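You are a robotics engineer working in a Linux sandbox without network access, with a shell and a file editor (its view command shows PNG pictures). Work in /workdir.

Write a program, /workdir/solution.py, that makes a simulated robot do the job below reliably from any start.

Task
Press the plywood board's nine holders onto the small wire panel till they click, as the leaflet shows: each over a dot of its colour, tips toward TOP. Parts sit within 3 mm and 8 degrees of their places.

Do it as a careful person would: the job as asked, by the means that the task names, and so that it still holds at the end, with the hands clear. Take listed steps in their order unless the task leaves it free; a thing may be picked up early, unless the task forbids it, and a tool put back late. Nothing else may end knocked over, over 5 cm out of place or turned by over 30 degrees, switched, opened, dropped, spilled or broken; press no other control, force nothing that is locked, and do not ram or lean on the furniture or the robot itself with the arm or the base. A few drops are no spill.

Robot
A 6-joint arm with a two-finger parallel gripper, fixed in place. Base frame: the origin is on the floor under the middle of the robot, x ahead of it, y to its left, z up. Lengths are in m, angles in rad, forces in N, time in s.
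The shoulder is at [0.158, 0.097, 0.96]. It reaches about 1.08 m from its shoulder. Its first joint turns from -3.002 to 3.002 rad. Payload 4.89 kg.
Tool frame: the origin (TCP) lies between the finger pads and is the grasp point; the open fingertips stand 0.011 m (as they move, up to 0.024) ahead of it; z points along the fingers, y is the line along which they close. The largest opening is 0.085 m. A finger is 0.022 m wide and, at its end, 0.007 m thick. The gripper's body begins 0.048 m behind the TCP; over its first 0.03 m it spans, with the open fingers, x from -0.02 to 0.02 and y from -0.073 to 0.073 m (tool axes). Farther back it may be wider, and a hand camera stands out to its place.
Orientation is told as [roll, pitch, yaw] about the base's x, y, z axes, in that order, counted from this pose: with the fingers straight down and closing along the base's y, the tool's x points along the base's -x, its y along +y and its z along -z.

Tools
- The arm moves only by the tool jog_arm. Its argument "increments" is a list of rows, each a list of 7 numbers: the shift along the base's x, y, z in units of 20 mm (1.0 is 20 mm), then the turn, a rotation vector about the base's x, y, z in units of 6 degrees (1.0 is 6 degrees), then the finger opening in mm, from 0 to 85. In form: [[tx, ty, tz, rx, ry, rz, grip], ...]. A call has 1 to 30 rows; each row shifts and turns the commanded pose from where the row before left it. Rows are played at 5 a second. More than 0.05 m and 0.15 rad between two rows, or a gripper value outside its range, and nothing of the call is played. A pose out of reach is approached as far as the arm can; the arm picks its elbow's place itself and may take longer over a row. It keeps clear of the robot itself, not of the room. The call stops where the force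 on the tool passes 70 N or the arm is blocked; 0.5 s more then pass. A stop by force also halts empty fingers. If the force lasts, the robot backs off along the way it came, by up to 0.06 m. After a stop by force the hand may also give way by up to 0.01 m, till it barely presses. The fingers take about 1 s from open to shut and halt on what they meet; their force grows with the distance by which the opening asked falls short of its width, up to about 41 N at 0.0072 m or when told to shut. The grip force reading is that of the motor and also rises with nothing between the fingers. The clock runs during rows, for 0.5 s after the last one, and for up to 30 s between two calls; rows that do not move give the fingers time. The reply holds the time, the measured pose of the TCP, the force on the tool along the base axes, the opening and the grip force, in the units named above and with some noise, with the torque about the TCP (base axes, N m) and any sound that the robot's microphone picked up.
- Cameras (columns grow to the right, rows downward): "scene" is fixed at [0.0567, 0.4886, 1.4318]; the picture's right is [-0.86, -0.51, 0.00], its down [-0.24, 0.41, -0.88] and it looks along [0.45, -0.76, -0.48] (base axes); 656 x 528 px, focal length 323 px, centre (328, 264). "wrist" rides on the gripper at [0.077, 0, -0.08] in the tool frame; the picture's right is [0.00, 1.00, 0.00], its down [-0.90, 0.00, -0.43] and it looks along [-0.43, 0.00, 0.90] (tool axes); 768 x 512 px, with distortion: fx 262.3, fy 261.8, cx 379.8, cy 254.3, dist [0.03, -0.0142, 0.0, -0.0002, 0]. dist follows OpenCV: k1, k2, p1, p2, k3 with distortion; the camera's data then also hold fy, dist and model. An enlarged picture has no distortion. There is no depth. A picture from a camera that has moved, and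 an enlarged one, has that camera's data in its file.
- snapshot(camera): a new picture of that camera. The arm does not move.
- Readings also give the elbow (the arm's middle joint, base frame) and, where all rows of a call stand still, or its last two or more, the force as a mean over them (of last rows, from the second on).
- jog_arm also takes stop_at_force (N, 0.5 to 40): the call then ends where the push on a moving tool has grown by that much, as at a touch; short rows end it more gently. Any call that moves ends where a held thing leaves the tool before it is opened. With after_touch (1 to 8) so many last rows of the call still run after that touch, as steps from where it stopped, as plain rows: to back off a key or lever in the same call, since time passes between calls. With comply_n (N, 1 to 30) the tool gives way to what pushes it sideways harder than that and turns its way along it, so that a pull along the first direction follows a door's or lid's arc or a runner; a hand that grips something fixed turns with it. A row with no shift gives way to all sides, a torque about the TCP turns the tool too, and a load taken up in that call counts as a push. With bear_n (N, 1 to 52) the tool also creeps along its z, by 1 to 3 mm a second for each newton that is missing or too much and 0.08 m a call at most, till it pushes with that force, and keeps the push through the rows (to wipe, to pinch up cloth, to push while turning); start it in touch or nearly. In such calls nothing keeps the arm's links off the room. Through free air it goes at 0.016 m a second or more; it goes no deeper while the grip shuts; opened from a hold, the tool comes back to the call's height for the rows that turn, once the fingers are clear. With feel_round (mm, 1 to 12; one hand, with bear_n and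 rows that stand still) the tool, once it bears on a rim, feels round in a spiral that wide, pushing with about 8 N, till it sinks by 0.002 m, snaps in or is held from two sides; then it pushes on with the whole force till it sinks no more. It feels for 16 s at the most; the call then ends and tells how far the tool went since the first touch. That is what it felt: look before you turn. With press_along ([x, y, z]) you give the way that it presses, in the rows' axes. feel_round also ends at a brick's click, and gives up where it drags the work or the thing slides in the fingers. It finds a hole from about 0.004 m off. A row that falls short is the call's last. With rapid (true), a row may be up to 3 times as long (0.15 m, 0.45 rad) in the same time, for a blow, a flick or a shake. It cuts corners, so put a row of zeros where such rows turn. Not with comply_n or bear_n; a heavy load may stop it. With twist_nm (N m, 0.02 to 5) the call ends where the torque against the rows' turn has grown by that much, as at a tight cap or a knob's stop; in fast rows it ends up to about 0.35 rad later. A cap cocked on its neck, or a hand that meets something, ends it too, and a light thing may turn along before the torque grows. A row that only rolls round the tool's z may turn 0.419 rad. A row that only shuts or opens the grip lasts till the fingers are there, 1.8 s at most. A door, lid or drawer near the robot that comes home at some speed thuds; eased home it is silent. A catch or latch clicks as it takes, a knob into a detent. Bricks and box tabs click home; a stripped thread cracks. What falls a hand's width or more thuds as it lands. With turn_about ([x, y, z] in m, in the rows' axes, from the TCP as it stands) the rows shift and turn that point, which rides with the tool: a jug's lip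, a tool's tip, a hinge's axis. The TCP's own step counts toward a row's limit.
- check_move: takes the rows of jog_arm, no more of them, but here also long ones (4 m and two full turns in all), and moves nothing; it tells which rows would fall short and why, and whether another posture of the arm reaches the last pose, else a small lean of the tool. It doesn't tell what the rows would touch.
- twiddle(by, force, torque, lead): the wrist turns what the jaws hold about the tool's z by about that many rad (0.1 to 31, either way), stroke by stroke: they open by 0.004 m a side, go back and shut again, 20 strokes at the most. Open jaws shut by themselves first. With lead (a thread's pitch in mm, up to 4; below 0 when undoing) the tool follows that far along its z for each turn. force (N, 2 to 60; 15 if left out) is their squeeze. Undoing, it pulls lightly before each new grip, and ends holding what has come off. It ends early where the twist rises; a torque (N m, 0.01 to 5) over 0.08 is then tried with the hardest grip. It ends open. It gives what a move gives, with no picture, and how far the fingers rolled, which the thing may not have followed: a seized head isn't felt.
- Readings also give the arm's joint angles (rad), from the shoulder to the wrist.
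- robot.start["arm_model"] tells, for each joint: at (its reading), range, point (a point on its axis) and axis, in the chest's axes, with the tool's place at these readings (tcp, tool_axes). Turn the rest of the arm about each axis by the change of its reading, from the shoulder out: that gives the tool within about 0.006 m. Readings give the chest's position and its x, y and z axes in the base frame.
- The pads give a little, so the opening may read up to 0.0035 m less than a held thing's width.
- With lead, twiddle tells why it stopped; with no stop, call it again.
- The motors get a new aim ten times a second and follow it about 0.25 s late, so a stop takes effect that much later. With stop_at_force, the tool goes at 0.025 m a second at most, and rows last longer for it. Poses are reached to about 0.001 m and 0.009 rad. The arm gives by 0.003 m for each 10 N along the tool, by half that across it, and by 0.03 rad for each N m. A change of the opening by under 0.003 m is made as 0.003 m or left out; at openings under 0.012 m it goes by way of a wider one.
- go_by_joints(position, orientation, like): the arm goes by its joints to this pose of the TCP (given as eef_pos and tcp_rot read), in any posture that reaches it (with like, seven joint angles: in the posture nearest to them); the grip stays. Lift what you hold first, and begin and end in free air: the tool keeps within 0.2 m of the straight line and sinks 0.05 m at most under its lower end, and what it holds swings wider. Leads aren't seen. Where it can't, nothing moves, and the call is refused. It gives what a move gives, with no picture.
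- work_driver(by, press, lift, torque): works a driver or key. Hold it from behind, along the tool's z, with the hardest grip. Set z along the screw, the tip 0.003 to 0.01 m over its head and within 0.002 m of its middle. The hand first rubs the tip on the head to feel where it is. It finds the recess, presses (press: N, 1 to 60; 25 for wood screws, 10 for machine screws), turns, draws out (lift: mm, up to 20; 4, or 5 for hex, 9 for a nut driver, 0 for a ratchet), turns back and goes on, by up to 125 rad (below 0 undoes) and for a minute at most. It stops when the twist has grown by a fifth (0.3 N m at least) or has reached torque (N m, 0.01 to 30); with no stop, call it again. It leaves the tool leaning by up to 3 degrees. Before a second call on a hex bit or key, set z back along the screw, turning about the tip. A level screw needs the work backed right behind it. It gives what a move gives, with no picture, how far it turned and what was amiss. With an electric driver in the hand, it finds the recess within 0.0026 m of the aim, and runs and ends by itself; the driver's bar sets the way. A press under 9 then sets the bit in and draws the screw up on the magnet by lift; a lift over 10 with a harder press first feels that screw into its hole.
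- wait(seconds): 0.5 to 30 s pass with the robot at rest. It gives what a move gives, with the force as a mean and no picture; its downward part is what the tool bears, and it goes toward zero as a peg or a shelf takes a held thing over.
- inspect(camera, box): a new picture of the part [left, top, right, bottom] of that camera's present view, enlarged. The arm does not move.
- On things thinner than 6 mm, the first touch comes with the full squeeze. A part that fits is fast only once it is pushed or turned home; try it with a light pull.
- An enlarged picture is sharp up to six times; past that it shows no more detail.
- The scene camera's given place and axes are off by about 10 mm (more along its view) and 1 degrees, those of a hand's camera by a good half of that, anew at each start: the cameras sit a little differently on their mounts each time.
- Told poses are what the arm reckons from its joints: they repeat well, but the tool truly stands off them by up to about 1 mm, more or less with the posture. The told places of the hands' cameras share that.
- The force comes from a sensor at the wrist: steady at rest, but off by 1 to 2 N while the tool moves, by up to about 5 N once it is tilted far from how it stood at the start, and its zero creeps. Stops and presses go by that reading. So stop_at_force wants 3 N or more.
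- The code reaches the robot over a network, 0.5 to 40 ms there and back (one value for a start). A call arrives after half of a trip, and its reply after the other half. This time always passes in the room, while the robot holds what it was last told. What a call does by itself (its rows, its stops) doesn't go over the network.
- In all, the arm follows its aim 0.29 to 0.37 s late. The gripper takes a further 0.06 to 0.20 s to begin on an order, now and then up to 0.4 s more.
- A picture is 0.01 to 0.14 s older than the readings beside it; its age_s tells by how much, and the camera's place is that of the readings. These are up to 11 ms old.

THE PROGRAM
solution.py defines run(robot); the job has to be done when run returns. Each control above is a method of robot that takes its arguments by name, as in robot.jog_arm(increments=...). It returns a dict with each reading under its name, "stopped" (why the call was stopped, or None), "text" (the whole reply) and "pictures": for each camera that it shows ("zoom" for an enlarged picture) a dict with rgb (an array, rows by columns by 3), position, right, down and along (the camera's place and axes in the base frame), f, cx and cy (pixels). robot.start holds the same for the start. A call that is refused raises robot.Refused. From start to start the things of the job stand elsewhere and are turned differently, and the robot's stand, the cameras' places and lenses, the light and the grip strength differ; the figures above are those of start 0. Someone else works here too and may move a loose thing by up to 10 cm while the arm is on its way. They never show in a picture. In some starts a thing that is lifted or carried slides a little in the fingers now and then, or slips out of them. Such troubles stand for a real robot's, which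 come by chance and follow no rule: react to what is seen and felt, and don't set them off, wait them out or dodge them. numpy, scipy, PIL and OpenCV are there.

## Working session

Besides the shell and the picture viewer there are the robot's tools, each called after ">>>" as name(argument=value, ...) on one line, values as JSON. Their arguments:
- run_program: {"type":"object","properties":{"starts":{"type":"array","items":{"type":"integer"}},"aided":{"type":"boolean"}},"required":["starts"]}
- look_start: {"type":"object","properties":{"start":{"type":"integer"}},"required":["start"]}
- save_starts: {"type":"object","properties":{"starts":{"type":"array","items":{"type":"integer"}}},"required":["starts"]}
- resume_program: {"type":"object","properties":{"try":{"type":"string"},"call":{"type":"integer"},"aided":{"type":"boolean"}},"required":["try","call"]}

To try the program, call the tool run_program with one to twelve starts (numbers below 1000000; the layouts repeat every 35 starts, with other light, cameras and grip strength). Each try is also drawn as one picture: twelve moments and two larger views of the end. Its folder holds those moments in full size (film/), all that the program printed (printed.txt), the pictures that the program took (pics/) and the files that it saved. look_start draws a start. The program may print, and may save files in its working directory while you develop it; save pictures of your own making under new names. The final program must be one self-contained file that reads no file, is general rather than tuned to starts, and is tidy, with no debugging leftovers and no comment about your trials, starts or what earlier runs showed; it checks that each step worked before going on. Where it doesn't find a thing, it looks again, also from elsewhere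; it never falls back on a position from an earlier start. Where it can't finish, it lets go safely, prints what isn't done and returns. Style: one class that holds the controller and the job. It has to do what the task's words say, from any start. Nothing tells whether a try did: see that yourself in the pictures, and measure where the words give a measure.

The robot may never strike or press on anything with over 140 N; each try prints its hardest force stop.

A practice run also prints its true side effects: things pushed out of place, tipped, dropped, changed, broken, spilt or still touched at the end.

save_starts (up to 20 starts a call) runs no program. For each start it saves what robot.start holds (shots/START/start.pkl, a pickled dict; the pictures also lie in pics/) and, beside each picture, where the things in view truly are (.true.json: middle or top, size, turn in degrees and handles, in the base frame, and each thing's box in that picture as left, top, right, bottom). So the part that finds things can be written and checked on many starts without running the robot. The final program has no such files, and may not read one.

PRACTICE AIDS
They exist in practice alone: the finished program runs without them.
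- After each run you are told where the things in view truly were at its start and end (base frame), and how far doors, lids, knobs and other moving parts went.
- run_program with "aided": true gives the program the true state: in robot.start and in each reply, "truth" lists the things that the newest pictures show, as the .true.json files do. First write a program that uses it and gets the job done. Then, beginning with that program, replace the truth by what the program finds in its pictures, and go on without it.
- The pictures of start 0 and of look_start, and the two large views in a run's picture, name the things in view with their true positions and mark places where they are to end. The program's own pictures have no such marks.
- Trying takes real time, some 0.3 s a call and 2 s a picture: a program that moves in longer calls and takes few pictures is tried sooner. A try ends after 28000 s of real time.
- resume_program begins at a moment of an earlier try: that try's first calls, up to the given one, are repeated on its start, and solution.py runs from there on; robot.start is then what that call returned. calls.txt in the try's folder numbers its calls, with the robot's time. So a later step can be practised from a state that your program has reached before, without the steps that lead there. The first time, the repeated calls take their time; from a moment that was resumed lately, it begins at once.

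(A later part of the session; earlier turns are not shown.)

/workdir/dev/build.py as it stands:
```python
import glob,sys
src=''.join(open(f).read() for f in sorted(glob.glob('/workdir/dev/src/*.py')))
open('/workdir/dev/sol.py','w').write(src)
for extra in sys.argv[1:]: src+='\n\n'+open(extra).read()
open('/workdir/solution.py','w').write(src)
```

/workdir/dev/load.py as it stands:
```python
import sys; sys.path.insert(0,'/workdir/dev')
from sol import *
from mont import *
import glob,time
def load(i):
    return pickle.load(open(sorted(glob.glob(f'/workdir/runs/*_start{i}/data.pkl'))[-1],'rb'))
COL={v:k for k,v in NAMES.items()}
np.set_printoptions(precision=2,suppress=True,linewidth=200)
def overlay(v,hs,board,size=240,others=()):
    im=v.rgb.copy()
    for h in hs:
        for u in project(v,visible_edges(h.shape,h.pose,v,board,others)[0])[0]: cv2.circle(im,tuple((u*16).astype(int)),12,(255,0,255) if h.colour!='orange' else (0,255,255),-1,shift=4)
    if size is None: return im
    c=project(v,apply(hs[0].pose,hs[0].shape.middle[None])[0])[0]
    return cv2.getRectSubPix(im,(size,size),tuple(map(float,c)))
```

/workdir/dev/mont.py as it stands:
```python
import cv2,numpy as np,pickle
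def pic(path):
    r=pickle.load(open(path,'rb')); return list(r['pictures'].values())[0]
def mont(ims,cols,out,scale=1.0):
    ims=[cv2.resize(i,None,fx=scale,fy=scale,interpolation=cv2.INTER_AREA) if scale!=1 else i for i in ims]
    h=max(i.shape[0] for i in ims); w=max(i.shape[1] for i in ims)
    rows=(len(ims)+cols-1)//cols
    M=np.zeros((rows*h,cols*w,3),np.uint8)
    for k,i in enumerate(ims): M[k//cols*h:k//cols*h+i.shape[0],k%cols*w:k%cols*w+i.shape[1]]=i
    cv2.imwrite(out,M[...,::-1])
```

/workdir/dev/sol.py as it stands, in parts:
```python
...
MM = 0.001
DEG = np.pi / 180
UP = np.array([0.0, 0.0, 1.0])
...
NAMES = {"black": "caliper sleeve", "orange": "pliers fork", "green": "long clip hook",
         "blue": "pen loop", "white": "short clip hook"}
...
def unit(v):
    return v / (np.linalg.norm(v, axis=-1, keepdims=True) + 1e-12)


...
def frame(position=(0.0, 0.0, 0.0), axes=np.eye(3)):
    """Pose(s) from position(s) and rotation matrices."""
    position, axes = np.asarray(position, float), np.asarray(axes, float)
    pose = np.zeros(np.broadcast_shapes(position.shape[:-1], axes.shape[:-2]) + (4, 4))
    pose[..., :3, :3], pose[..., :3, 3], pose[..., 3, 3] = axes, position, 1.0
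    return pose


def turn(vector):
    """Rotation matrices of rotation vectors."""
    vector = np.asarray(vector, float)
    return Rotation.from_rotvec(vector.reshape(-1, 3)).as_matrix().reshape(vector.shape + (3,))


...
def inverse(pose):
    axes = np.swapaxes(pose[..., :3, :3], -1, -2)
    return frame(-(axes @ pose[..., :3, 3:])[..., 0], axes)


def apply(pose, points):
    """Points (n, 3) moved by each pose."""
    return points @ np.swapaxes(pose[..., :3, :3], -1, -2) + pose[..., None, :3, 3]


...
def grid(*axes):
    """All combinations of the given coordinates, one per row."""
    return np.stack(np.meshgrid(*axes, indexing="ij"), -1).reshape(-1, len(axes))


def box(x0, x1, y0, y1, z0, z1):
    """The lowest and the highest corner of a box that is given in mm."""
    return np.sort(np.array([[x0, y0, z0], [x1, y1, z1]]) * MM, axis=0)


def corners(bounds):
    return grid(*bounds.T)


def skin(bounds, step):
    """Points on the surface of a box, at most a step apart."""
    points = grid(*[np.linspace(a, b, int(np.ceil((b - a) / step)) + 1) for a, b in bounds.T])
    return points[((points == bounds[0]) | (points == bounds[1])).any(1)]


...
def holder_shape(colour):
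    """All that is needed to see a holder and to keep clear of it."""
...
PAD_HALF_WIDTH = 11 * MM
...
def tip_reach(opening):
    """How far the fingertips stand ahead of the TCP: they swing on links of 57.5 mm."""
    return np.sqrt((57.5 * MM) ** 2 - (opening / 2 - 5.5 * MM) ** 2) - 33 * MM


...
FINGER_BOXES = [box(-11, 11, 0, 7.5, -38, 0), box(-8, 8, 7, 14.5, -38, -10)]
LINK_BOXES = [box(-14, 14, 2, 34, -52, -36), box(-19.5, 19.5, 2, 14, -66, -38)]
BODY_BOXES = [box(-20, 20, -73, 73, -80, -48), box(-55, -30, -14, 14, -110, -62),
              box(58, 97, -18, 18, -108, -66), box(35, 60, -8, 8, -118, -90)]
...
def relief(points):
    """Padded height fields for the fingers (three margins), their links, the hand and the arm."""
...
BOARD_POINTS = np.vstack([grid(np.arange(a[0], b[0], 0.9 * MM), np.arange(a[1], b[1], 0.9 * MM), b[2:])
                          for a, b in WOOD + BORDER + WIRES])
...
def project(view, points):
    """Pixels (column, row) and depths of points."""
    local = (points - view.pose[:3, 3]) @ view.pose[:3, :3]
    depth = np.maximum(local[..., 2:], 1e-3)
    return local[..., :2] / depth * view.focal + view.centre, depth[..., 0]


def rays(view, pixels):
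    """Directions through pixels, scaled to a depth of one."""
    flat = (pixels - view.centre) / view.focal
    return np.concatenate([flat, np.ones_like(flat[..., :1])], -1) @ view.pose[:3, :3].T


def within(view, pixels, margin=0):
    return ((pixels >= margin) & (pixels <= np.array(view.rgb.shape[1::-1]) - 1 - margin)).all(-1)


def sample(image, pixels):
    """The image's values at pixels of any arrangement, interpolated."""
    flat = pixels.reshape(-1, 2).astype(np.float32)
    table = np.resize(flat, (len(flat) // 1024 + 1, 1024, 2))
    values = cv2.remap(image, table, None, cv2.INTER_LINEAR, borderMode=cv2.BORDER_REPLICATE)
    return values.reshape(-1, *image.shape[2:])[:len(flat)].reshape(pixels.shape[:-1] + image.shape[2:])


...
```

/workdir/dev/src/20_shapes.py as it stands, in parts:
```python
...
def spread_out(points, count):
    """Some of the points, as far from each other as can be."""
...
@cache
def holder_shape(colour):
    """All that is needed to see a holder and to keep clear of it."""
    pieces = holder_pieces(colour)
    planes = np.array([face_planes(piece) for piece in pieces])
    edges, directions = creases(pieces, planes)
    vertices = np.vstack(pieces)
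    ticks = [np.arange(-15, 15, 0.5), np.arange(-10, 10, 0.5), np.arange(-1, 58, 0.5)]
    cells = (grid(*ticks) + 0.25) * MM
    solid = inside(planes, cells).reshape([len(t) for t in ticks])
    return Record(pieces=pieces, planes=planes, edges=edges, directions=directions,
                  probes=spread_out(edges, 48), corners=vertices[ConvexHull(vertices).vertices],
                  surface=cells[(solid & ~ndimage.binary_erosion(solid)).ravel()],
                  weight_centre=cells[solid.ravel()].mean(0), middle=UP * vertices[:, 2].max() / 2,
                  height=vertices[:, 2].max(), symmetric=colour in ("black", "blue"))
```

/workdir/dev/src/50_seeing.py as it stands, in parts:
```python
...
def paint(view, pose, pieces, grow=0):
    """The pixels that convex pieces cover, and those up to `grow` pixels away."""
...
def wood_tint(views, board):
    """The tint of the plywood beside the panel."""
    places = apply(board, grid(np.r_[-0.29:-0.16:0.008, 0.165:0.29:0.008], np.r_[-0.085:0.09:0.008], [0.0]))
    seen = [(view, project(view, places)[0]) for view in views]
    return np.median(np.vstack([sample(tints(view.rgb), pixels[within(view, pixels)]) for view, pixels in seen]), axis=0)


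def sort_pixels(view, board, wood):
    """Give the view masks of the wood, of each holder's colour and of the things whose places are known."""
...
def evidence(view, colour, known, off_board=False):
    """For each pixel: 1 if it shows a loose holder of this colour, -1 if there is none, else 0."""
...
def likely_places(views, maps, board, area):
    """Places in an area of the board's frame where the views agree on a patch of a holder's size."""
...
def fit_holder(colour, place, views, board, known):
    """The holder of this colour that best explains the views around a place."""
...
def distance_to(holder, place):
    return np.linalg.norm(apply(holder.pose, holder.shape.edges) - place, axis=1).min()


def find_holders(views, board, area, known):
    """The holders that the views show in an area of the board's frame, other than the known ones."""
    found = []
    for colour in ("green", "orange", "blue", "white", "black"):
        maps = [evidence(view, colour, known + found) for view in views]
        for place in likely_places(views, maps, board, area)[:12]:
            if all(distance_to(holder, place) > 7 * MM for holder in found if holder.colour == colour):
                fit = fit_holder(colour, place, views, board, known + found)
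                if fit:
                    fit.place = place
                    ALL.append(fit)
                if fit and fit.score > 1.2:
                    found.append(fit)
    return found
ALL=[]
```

```bash
cd /workdir && python3 - <<'E'
p='dev/src/50_seeing.py'; s=open(p).read()
a=s.index('def find_holders')
s=s[:a]+'''def find_holders(views, board, area, known):
    """The holders that the views show in an area of the board's frame, and doubtful ones."""
    found, doubtful = [], []
    for colour in ("green", "orange", "blue", "white", "black"):
        maps = [evidence(view, colour, known + found) for view in views]
        for place in likely_places(views, maps, board, area)[:10]:
            if all(distance_to(holder, place) > 7 * MM for holder in found if holder.colour == colour):
                fit = fit_holder(colour, place, views, board, known + found)
                if fit:
                    (found if fit.score > 1.2 else doubtful).append(fit)
    return found, doubtful


# ---------------------------------------------------------------- the other things on the desk

def beside_board(points, margin):
    """Which points of the board's frame lie behind the board or beyond its ends."""
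    return ((abs(points[:, 0]) > 0.3 + margin) | (points[:, 1] > 0.104 + margin)) & (points[:, 1] > -0.1)


def tall_things(views, board):
    """Points on tall things, in the board's frame, from three views taken side by side."""
    eye = views[0].pose[:3, 3]
    right = unit(views[2].pose[:3, 3] - eye)
    down = unit(np.cross(views[0].pose[:3, 2], right))
    level = Record(pose=frame(eye, np.stack([right, down, np.cross(right, down)], -1)),
                   focal=views[0].focal, centre=views[0].centre)
    ways = rays(level, np.dstack(np.indices(views[0].rgb.shape[:2])[::-1]))
    images = [sample(view.rgb, project(view, view.pose[:3, 3] + ways)[0]) for view in views]
    matcher = cv2.StereoSGBM_create(0, 96, 5, P1=600, P2=4800, disp12MaxDiff=1, uniquenessRatio=15,
                                    speckleWindowSize=400, speckleRange=1, mode=cv2.STEREO_SGBM_MODE_HH)
    rough, fine = (level.focal * np.linalg.norm(views[k].pose[:3, 3] - eye)
                   / np.maximum(matcher.compute(images[0], images[k]) / 16, 1) for k in (1, 2))
    agreed = ndimage.binary_opening((abs(rough - fine) < 0.05 * fine) & (fine < 1.0), iterations=2)
    points = apply(inverse(board), eye + ways[agreed] * fine[agreed, None])
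    return points[(points[:, 2] > 45 * MM) & beside_board(points, 25 * MM)]


def low_things(views, board, holders):
    """Points, in the board's frame, on top of the space around it through which no view shows wood."""
    free = []
    for view in views:
        mask = (view.wood & (view.light > -0.9)) | view.plywood | view.rim
        for holder in holders:
            mask |= paint(view, holder.pose, holder.shape.pieces, 3 * view.scale)
        free.append(np.float32(mask & ~view.hand))
    columns = grid(np.arange(-0.45, 0.45, MM), np.arange(-0.1, 0.25, MM), [-7 * MM])
    columns, tops = columns[beside_board(columns, MM)], []
    while len(columns) and columns[0, 2] < 45 * MM:
        seen = clear = 0
        for view, mask in zip(views, free):
            pixels = project(view, apply(board, columns))[0]
            shown = within(view, pixels) & (sample(np.uint8(view.hand), pixels) == 0)
            seen, clear = seen + shown, clear + shown * sample(mask, pixels)
        columns = columns[(seen >= 2) & (clear < 0.5)] + 4 * MM * UP
        tops.append(columns)
    return np.vstack(tops)
'''
open(p,'w').write(s)
E
python3 dev/build.py; cat > dev/t_map.py <<'E'
exec(open('/workdir/dev/load.py').read())
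R=pickle.load(open('/tmp/fits0.pkl','rb'))+pickle.load(open('/tmp/fits6.pkl','rb'))
ims=[]
for i in (0,1,2,3,6,7,8,9):
    D=load(i); B=D['board']; V=D['survey']; wood=wood_tint(V,B)
    for v in V: sort_pixels(v,B,wood)
    H=[Record(colour=c,shape=holder_shape(c),pose=p) for j,c,p in R if j==i]
    t0=time.time()
    for tr in D['stereo']:
        for v in tr: v.pose=v.told@D['err']
    T=np.vstack([tall_things(tr,B) for tr in D['stereo']]); t1=time.time(); L=low_things(V,B,H); t2=time.time()
    P=np.vstack([T,L,BOARD_POINTS]+[apply(inverse(B)@h.pose,h.shape.surface) for h in H]); r=relief(P)
    print(i,len(T),len(L),'%.1f %.1f %.1f'%(t1-t0,t2-t1,time.time()-t2))
    pickle.dump((T,L),open(f'/tmp/clutter{i}.pkl','wb'))
    F=r.fingers[0].heights[20:,100:500]
    ims.append(cv2.applyColorMap(np.uint8(np.clip((F.T[::-1]+.009)/.25,0,1)**.45*255),cv2.COLORMAP_TURBO)[...,::-1])
mont(ims,2,'v/a.png',0.9)
E
python3 dev/t_map.py
```

```text
0 68749 246574 0.8 0.2 0.2
1 85418 261850 0.8 0.3 0.2
2 66404 270620 0.8 0.3 0.2
3 78905 262225 0.7 0.2 0.2
6 69956 245155 0.7 0.2 0.2
7 86082 330517 0.7 0.3 0.2
8 61895 331368 0.8 0.3 0.3
9 87716 270867 0.7 0.3 0.2
```

View /workdir/v/a.png

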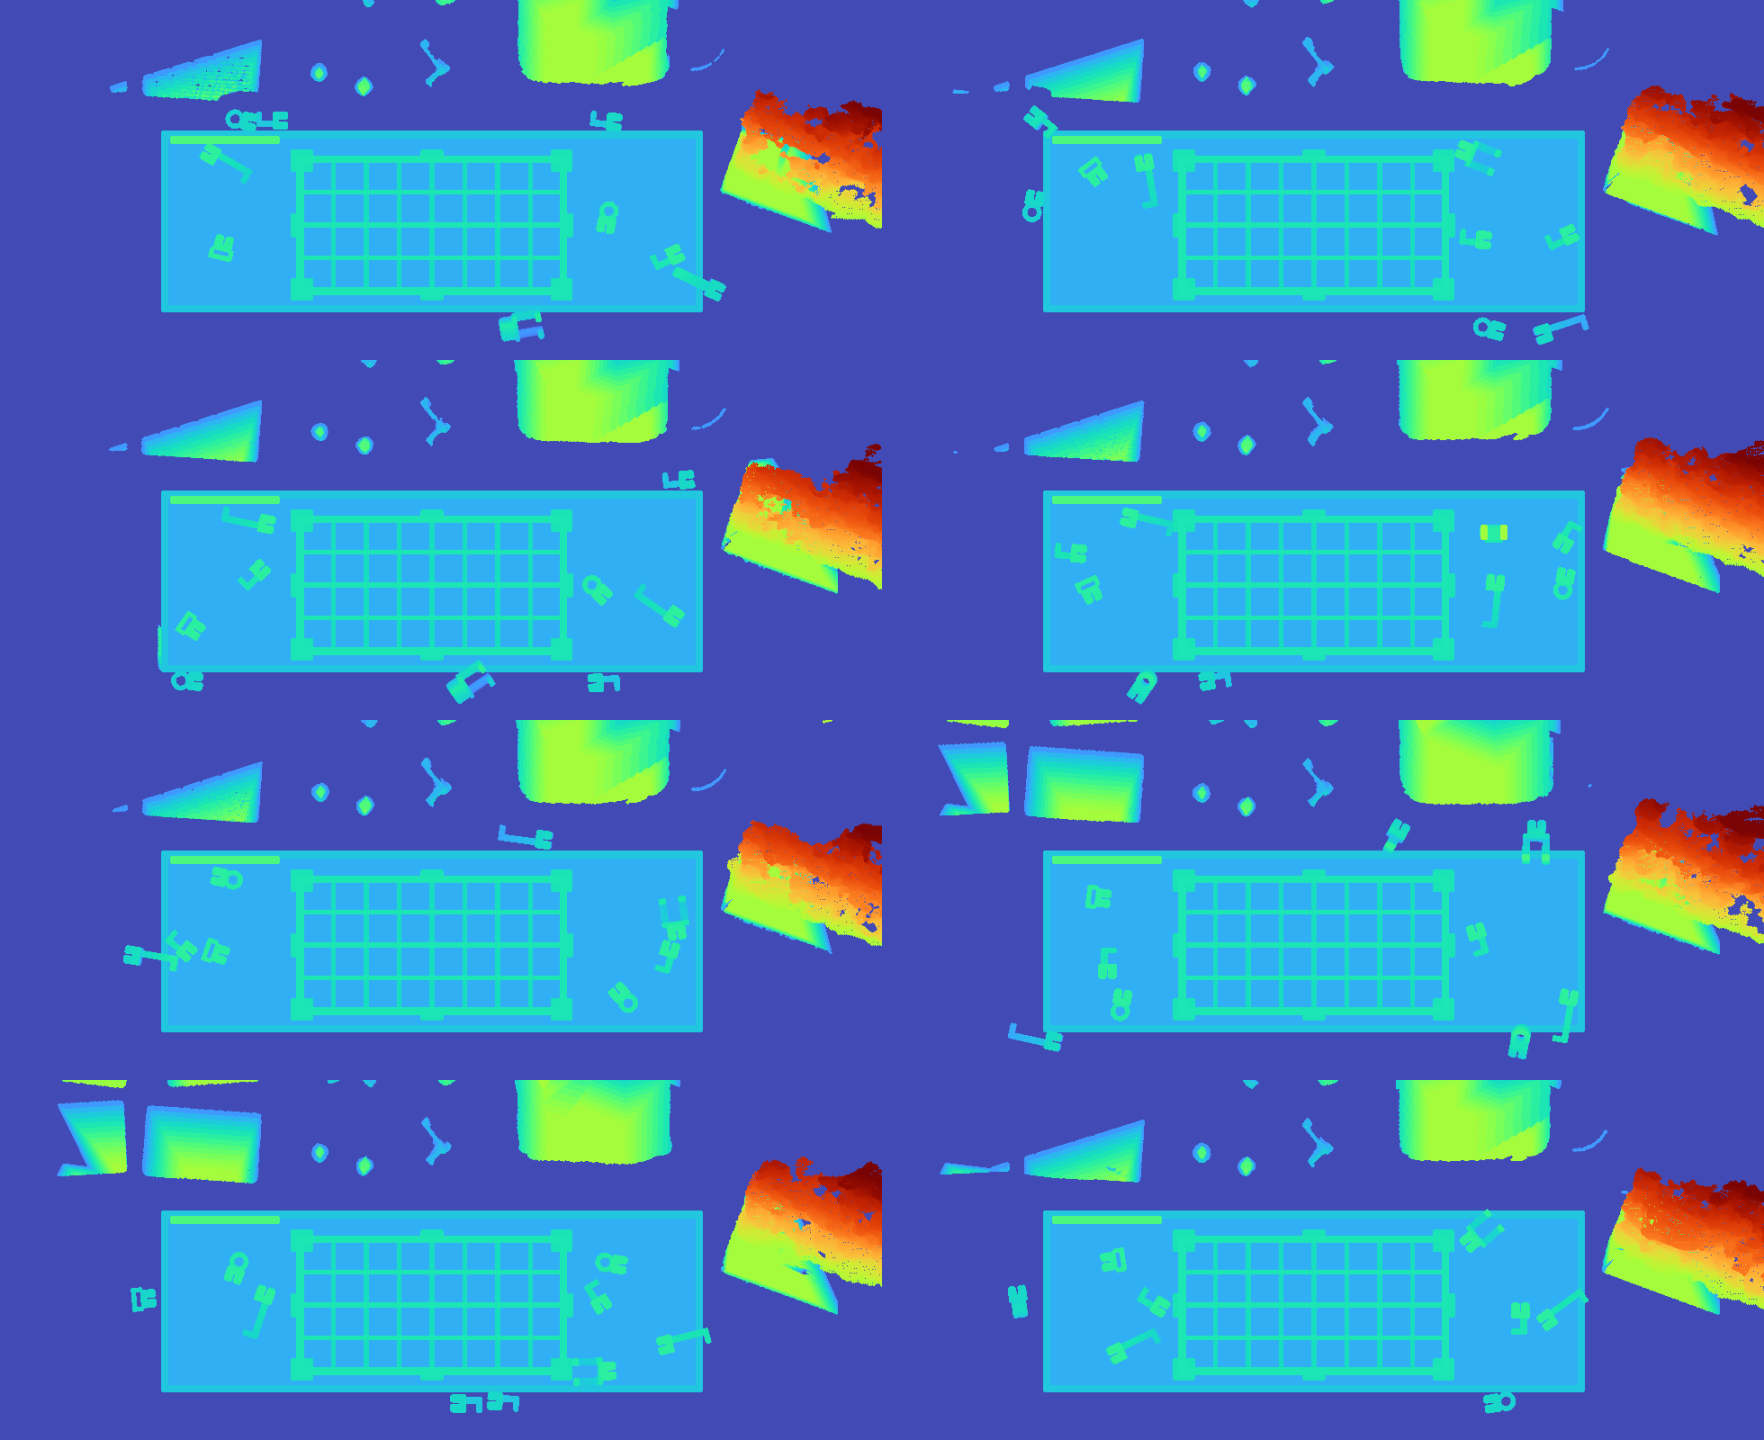

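```bash
cd /workdir && python3 - <<'E'
p='dev/src/50_seeing.py'; s=open(p).read()
s=s.replace("mask = (view.wood & (view.light > -0.9)) | view.plywood | view.rim","mask = view.wood | view.plywood | view.rim")
s=s.replace("columns[beside_board(columns, MM)], []","columns[beside_board(columns, 4 * MM)], []").replace("columns[0, 2] < 45 * MM","columns[0, 2] < 25 * MM")
s=s.replace("(points[:, 2] > 45 * MM)","(points[:, 2] > 35 * MM)")
open(p,'w').write(s)
p='dev/src/20_shapes.py'; s=open(p).read()
s=s.replace('''    return Record(pieces=pieces, planes=planes, edges=edges, directions=directions,
                  probes=spread_out(edges, 48), corners=vertices[ConvexHull(vertices).vertices],
                  surface=cells[(solid & ~ndimage.binary_erosion(solid)).ravel()],
                  weight_centre=cells[solid.ravel()].mean(0), middle=UP * vertices[:, 2].max() / 2,
                  height=vertices[:, 2].max(), symmetric=colour in ("black", "blue"))
''','''    hull, weight_centre = ConvexHull(vertices), cells[solid.ravel()].mean(0)
    return Record(pieces=pieces, planes=planes, edges=edges, directions=directions,
                  probes=spread_out(edges, 48), corners=vertices[hull.vertices],
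                  surface=cells[(solid & ~ndimage.binary_erosion(solid)).ravel()],
                  weight_centre=weight_centre, middle=UP * vertices[:, 2].max() / 2,
                  height=vertices[:, 2].max(), symmetric=colour in ("black", "blue"),
                  rests=[np.eye(4), *side_rests(hull, weight_centre)])
''')
s=s.replace('''@cache
def holder_shape''','''def side_rests(hull, weight_centre):
    """The poses in which a holder lies on each of its four sides, with its top end toward x."""
    normals, offsets = hull.equations[:, :3], hull.equations[:, 3]
    rests = []
    for side in turn(np.outer(np.arange(4) * np.pi / 2, UP))[:, 0]:
        face = np.argmin(-(normals @ weight_centre + offsets) / np.maximum(normals @ side, 1e-9))
        across = unit(np.cross(UP, normals[face]))
        rests.append(frame(-offsets[face] * UP, [np.cross(normals[face], across), across, -normals[face]]))
    return rests


@cache
def holder_shape''')
open(p,'w').write(s)
E
cat > dev/src/60_grips.py <<'E'


# ---------------------------------------------------------------- ways to hold a holder

def thickness_map(shape, axis):
    """Cells of the holder's outline seen along an axis, and where its material begins and ends there."""
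    points = np.vstack([shape.surface, skin(box(-7.75, 7.75, -7.75, 7.75, 0.25, 10), 0.5 * MM),
                        skin(box(-8.75, 8.75, -8.75, 8.75, 2.25, 10), 0.5 * MM)])
    keys, index = np.unique(np.floor(points / MM) * (np.arange(3) != axis), axis=0, return_inverse=True)
    low, high = np.full(len(keys), np.inf), np.full(len(keys), -np.inf)
    np.minimum.at(low, index.ravel(), points[:, axis] - 0.25 * MM)
    np.maximum.at(high, index.ravel(), points[:, axis] + 0.25 * MM)
    return (keys + 0.5) * MM * (np.arange(3) != axis), low, high


@cache
def grip_table(colour):
    """Every grip on two opposite faces: the tool's pose in the holder's frame, the width, a mark up to 1."""
    shape, poses, widths, marks = holder_shape(colour), [], [], []
    for axis, closing in enumerate(np.eye(3)):
        cells, low, high = thickness_map(shape, axis)
        for angle in np.arange(0, 360, 5) * DEG:
            z = turn(closing * angle) @ np.roll(closing, 1)
            x = np.cross(closing, z)
            tips = grid(np.arange(-30, 31) * 3 * MM, (cells @ z).min() + np.arange(3, 41, 1.5) * MM)
            tips = tips[(tips[:, 0] > (cells @ x).min() - 8 * MM) & (tips[:, 0] < (cells @ x).max() + 8 * MM)
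                        & (tips[:, 1] < (cells @ z).max() + 2 * MM)]
            aside, ahead = cells @ x - tips[:, :1], cells @ z - tips[:, 1:]
            swept = (abs(aside) < PAD_HALF_WIDTH + 1.2 * MM) & (ahead < 1.2 * MM)
            swept |= (abs(aside) < 21 * MM) & (ahead < -34 * MM)
            begin, end = np.where(swept, low, 1).min(1, keepdims=True), np.where(swept, high, -1).max(1, keepdims=True)
            touch = ((abs(aside) < PAD_HALF_WIDTH - 0.5 * MM) & (ahead < -0.7 * MM) & (ahead > -30 * MM)
                     & (low < begin + 0.3 * MM) & (high > end - 0.3 * MM)).astype(float)
            area = np.maximum(touch.sum(1), 1)
            flat = np.stack([cells @ x, cells @ z], -1)
            mean = touch @ flat / area[:, None]
            moments = (touch @ (flat[:, :, None] * flat[:, None]).reshape(-1, 4) / area[:, None]).reshape(-1, 2, 2)
            narrow = np.sqrt(abs(np.linalg.eigvalsh(moments - mean[:, :, None] * mean[:, None])[:, 0]))
            mark = np.sqrt(np.minimum(area / 150, 1)) * np.minimum(narrow / (2.4 * MM), 1)
            mark *= 1 - abs(mean[:, 0] - tips[:, 0]) / (25 * MM)
            width, good = (end - begin)[:, 0], mark > 0.15
            place = (tips[good, :1] * x + (tips[good, 1] - tip_reach(width[good]))[:, None] * z
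                     + (begin + end)[good] / 2 * closing)
            for sign in (1, -1):
                poses.append(frame(place, np.stack([sign * x, sign * closing, z], -1)))
                widths.append(width[good]), marks.append(mark[good])
    return Record(poses=np.concatenate(poses), widths=np.concatenate(widths), marks=np.concatenate(marks))


def hand_height(poses, opening):
    """How far the hand stays above the plane z = 0 at each pose, less the room that its parts want."""
    upward = poses[:, 2, :3] * [1, 0, 1] - abs(poses[:, 2, :3]) * [0, 1, 0]
    fingers = upward[:, 1] * opening / 2 + upward[:, 2] * tip_reach(opening)
    heights = [(upward @ np.vstack([corners(b) for b in boxes]).T).min(1) + offset - room * MM
               for boxes, offset, room in ((FINGER_BOXES, fingers, 3), (LINK_BOXES, fingers, 5), (BODY_BOXES, 0, 11))]
    return poses[:, 2, 3] + np.min(heights, axis=0)


def lean(poses):
    """The angle between the tool's axis and straight down."""
    return np.arccos(np.clip(-poses[..., 2, 2], -1, 1))


def backed_off(poses, distance):
    return poses @ frame(-distance * UP)


def free_spots(terrain):
    """Places on the plywood beside the panel, in the board's frame, and how much room each has."""
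    room = ndimage.distance_transform_edt(terrain.bare.heights < 5 * MM) * terrain.bare.cell
    spots = grid(np.r_[-0.27:-0.175:0.01, 0.18:0.275:0.01], np.r_[-0.066:0.075:0.01], [0.0])
    index = ((spots[:, :2] - terrain.bare.origin) / terrain.bare.cell).astype(int)
    return spots, room[index[:, 0], index[:, 1]]
E
python3 dev/build.py; python3 - <<'E'
exec(open('/workdir/dev/load.py').read())
for c in NAMES:
    t=time.time(); sh=holder_shape(c); t1=time.time(); G=grip_table(c)
    print(c,len(G.poses),'%.1f %.1f'%(t1-t,time.time()-t1),[round(np.degrees(np.arccos(r[2,2]))) for r in sh.rests],[round(apply(r,sh.corners)[:,2].min()*1e3,2) for r in sh.rests],np.linalg.det(sh.rests[1]),sh.rests[1][:3,2],sh.weight_centre*1e3)
    k=np.flatnonzero((lean(G.poses)<0.01)&(abs(G.poses[:,:2,3]).max(1)<4*MM)&(G.marks>0.6)&(G.poses[:,:2,1].sum(1)>0))
    o={}
    for j in k: o.setdefault(('xy'[int(abs(G.poses[j,1,1])>.5)],round(G.widths[j]*1e3,1)),[]).append((round((G.poses[j,2,3]-tip_reach(G.widths[j]))*1e3,1),round(G.marks[j],2)))
    for kk,v in o.items(): print('   ',kk,'tip z',min(v)[0],max(v)[0],'best',max(m for _,m in v))
E
```

```text
black 66400 0.2 0.3 [0, 77, 90, 77, 90] [np.float64(0.0), np.float64(0.0), np.float64(0.0), np.float64(0.0), np.float64(0.0)] 0.9999999999979474 [0.97 0.   0.22] [-0.    0.   13.28]
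    ('x', np.float64(24.0)) tip z -1.0 18.5 best 1.0
    ('y', np.float64(18.0)) tip z -1.0 14.0 best 0.99
orange 60718 0.1 0.5 [0, 90, 96, 90, 90] [np.float64(0.0), np.float64(0.0), np.float64(0.0), np.float64(0.0), np.float64(0.0)] 0.9999999999979998 [ 1. -0. -0.] [ 0.   -0.57 17.9 ]
    ('x', np.float64(28.0)) tip z 4.0 35.5 best 0.96
    ('y', np.float64(18.0)) tip z 4.0 8.5 best 1.0
green 77592 0.1 0.5 [0, 96, 94, 96, 90] [np.float64(0.0), np.float64(0.0), np.float64(0.0), np.float64(0.0), np.float64(0.0)] 0.9999999999979886 [ 0.99  0.   -0.11] [-0.   -0.9  20.48]
    ('x', np.float64(9.0)) tip z 25.0 47.5 best 0.99
blue 56842 0.4 0.3 [0, 88, 90, 88, 90] [np.float64(0.0), np.float64(-0.0), np.float64(0.0), np.float64(-0.0), np.float64(0.0)] 0.9999999999979996 [ 1.   -0.    0.03] [ 0.  -0.  14.2]
    ('y', np.float64(14.0)) tip z 16.0 23.5 best 1.0
    ('y', np.float64(18.0)) tip z -0.5 8.5 best 1.0
white 61428 0.1 0.3 [0, 90, 90, 90, 90] [np.float64(0.0), np.float64(0.0), np.float64(0.0), np.float64(0.0), np.float64(0.0)] 0.9999999999979998 [ 1.  0. -0.] [-0.   -0.3  12.97]
    ('x', np.float64(9.0)) tip z 16.0 23.5 best 0.86
    ('x', np.float64(18.0)) tip z -0.5 8.5 best 1.0
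    ('y', np.float64(18.0)) tip z -0.5 8.5 best 1.0
```

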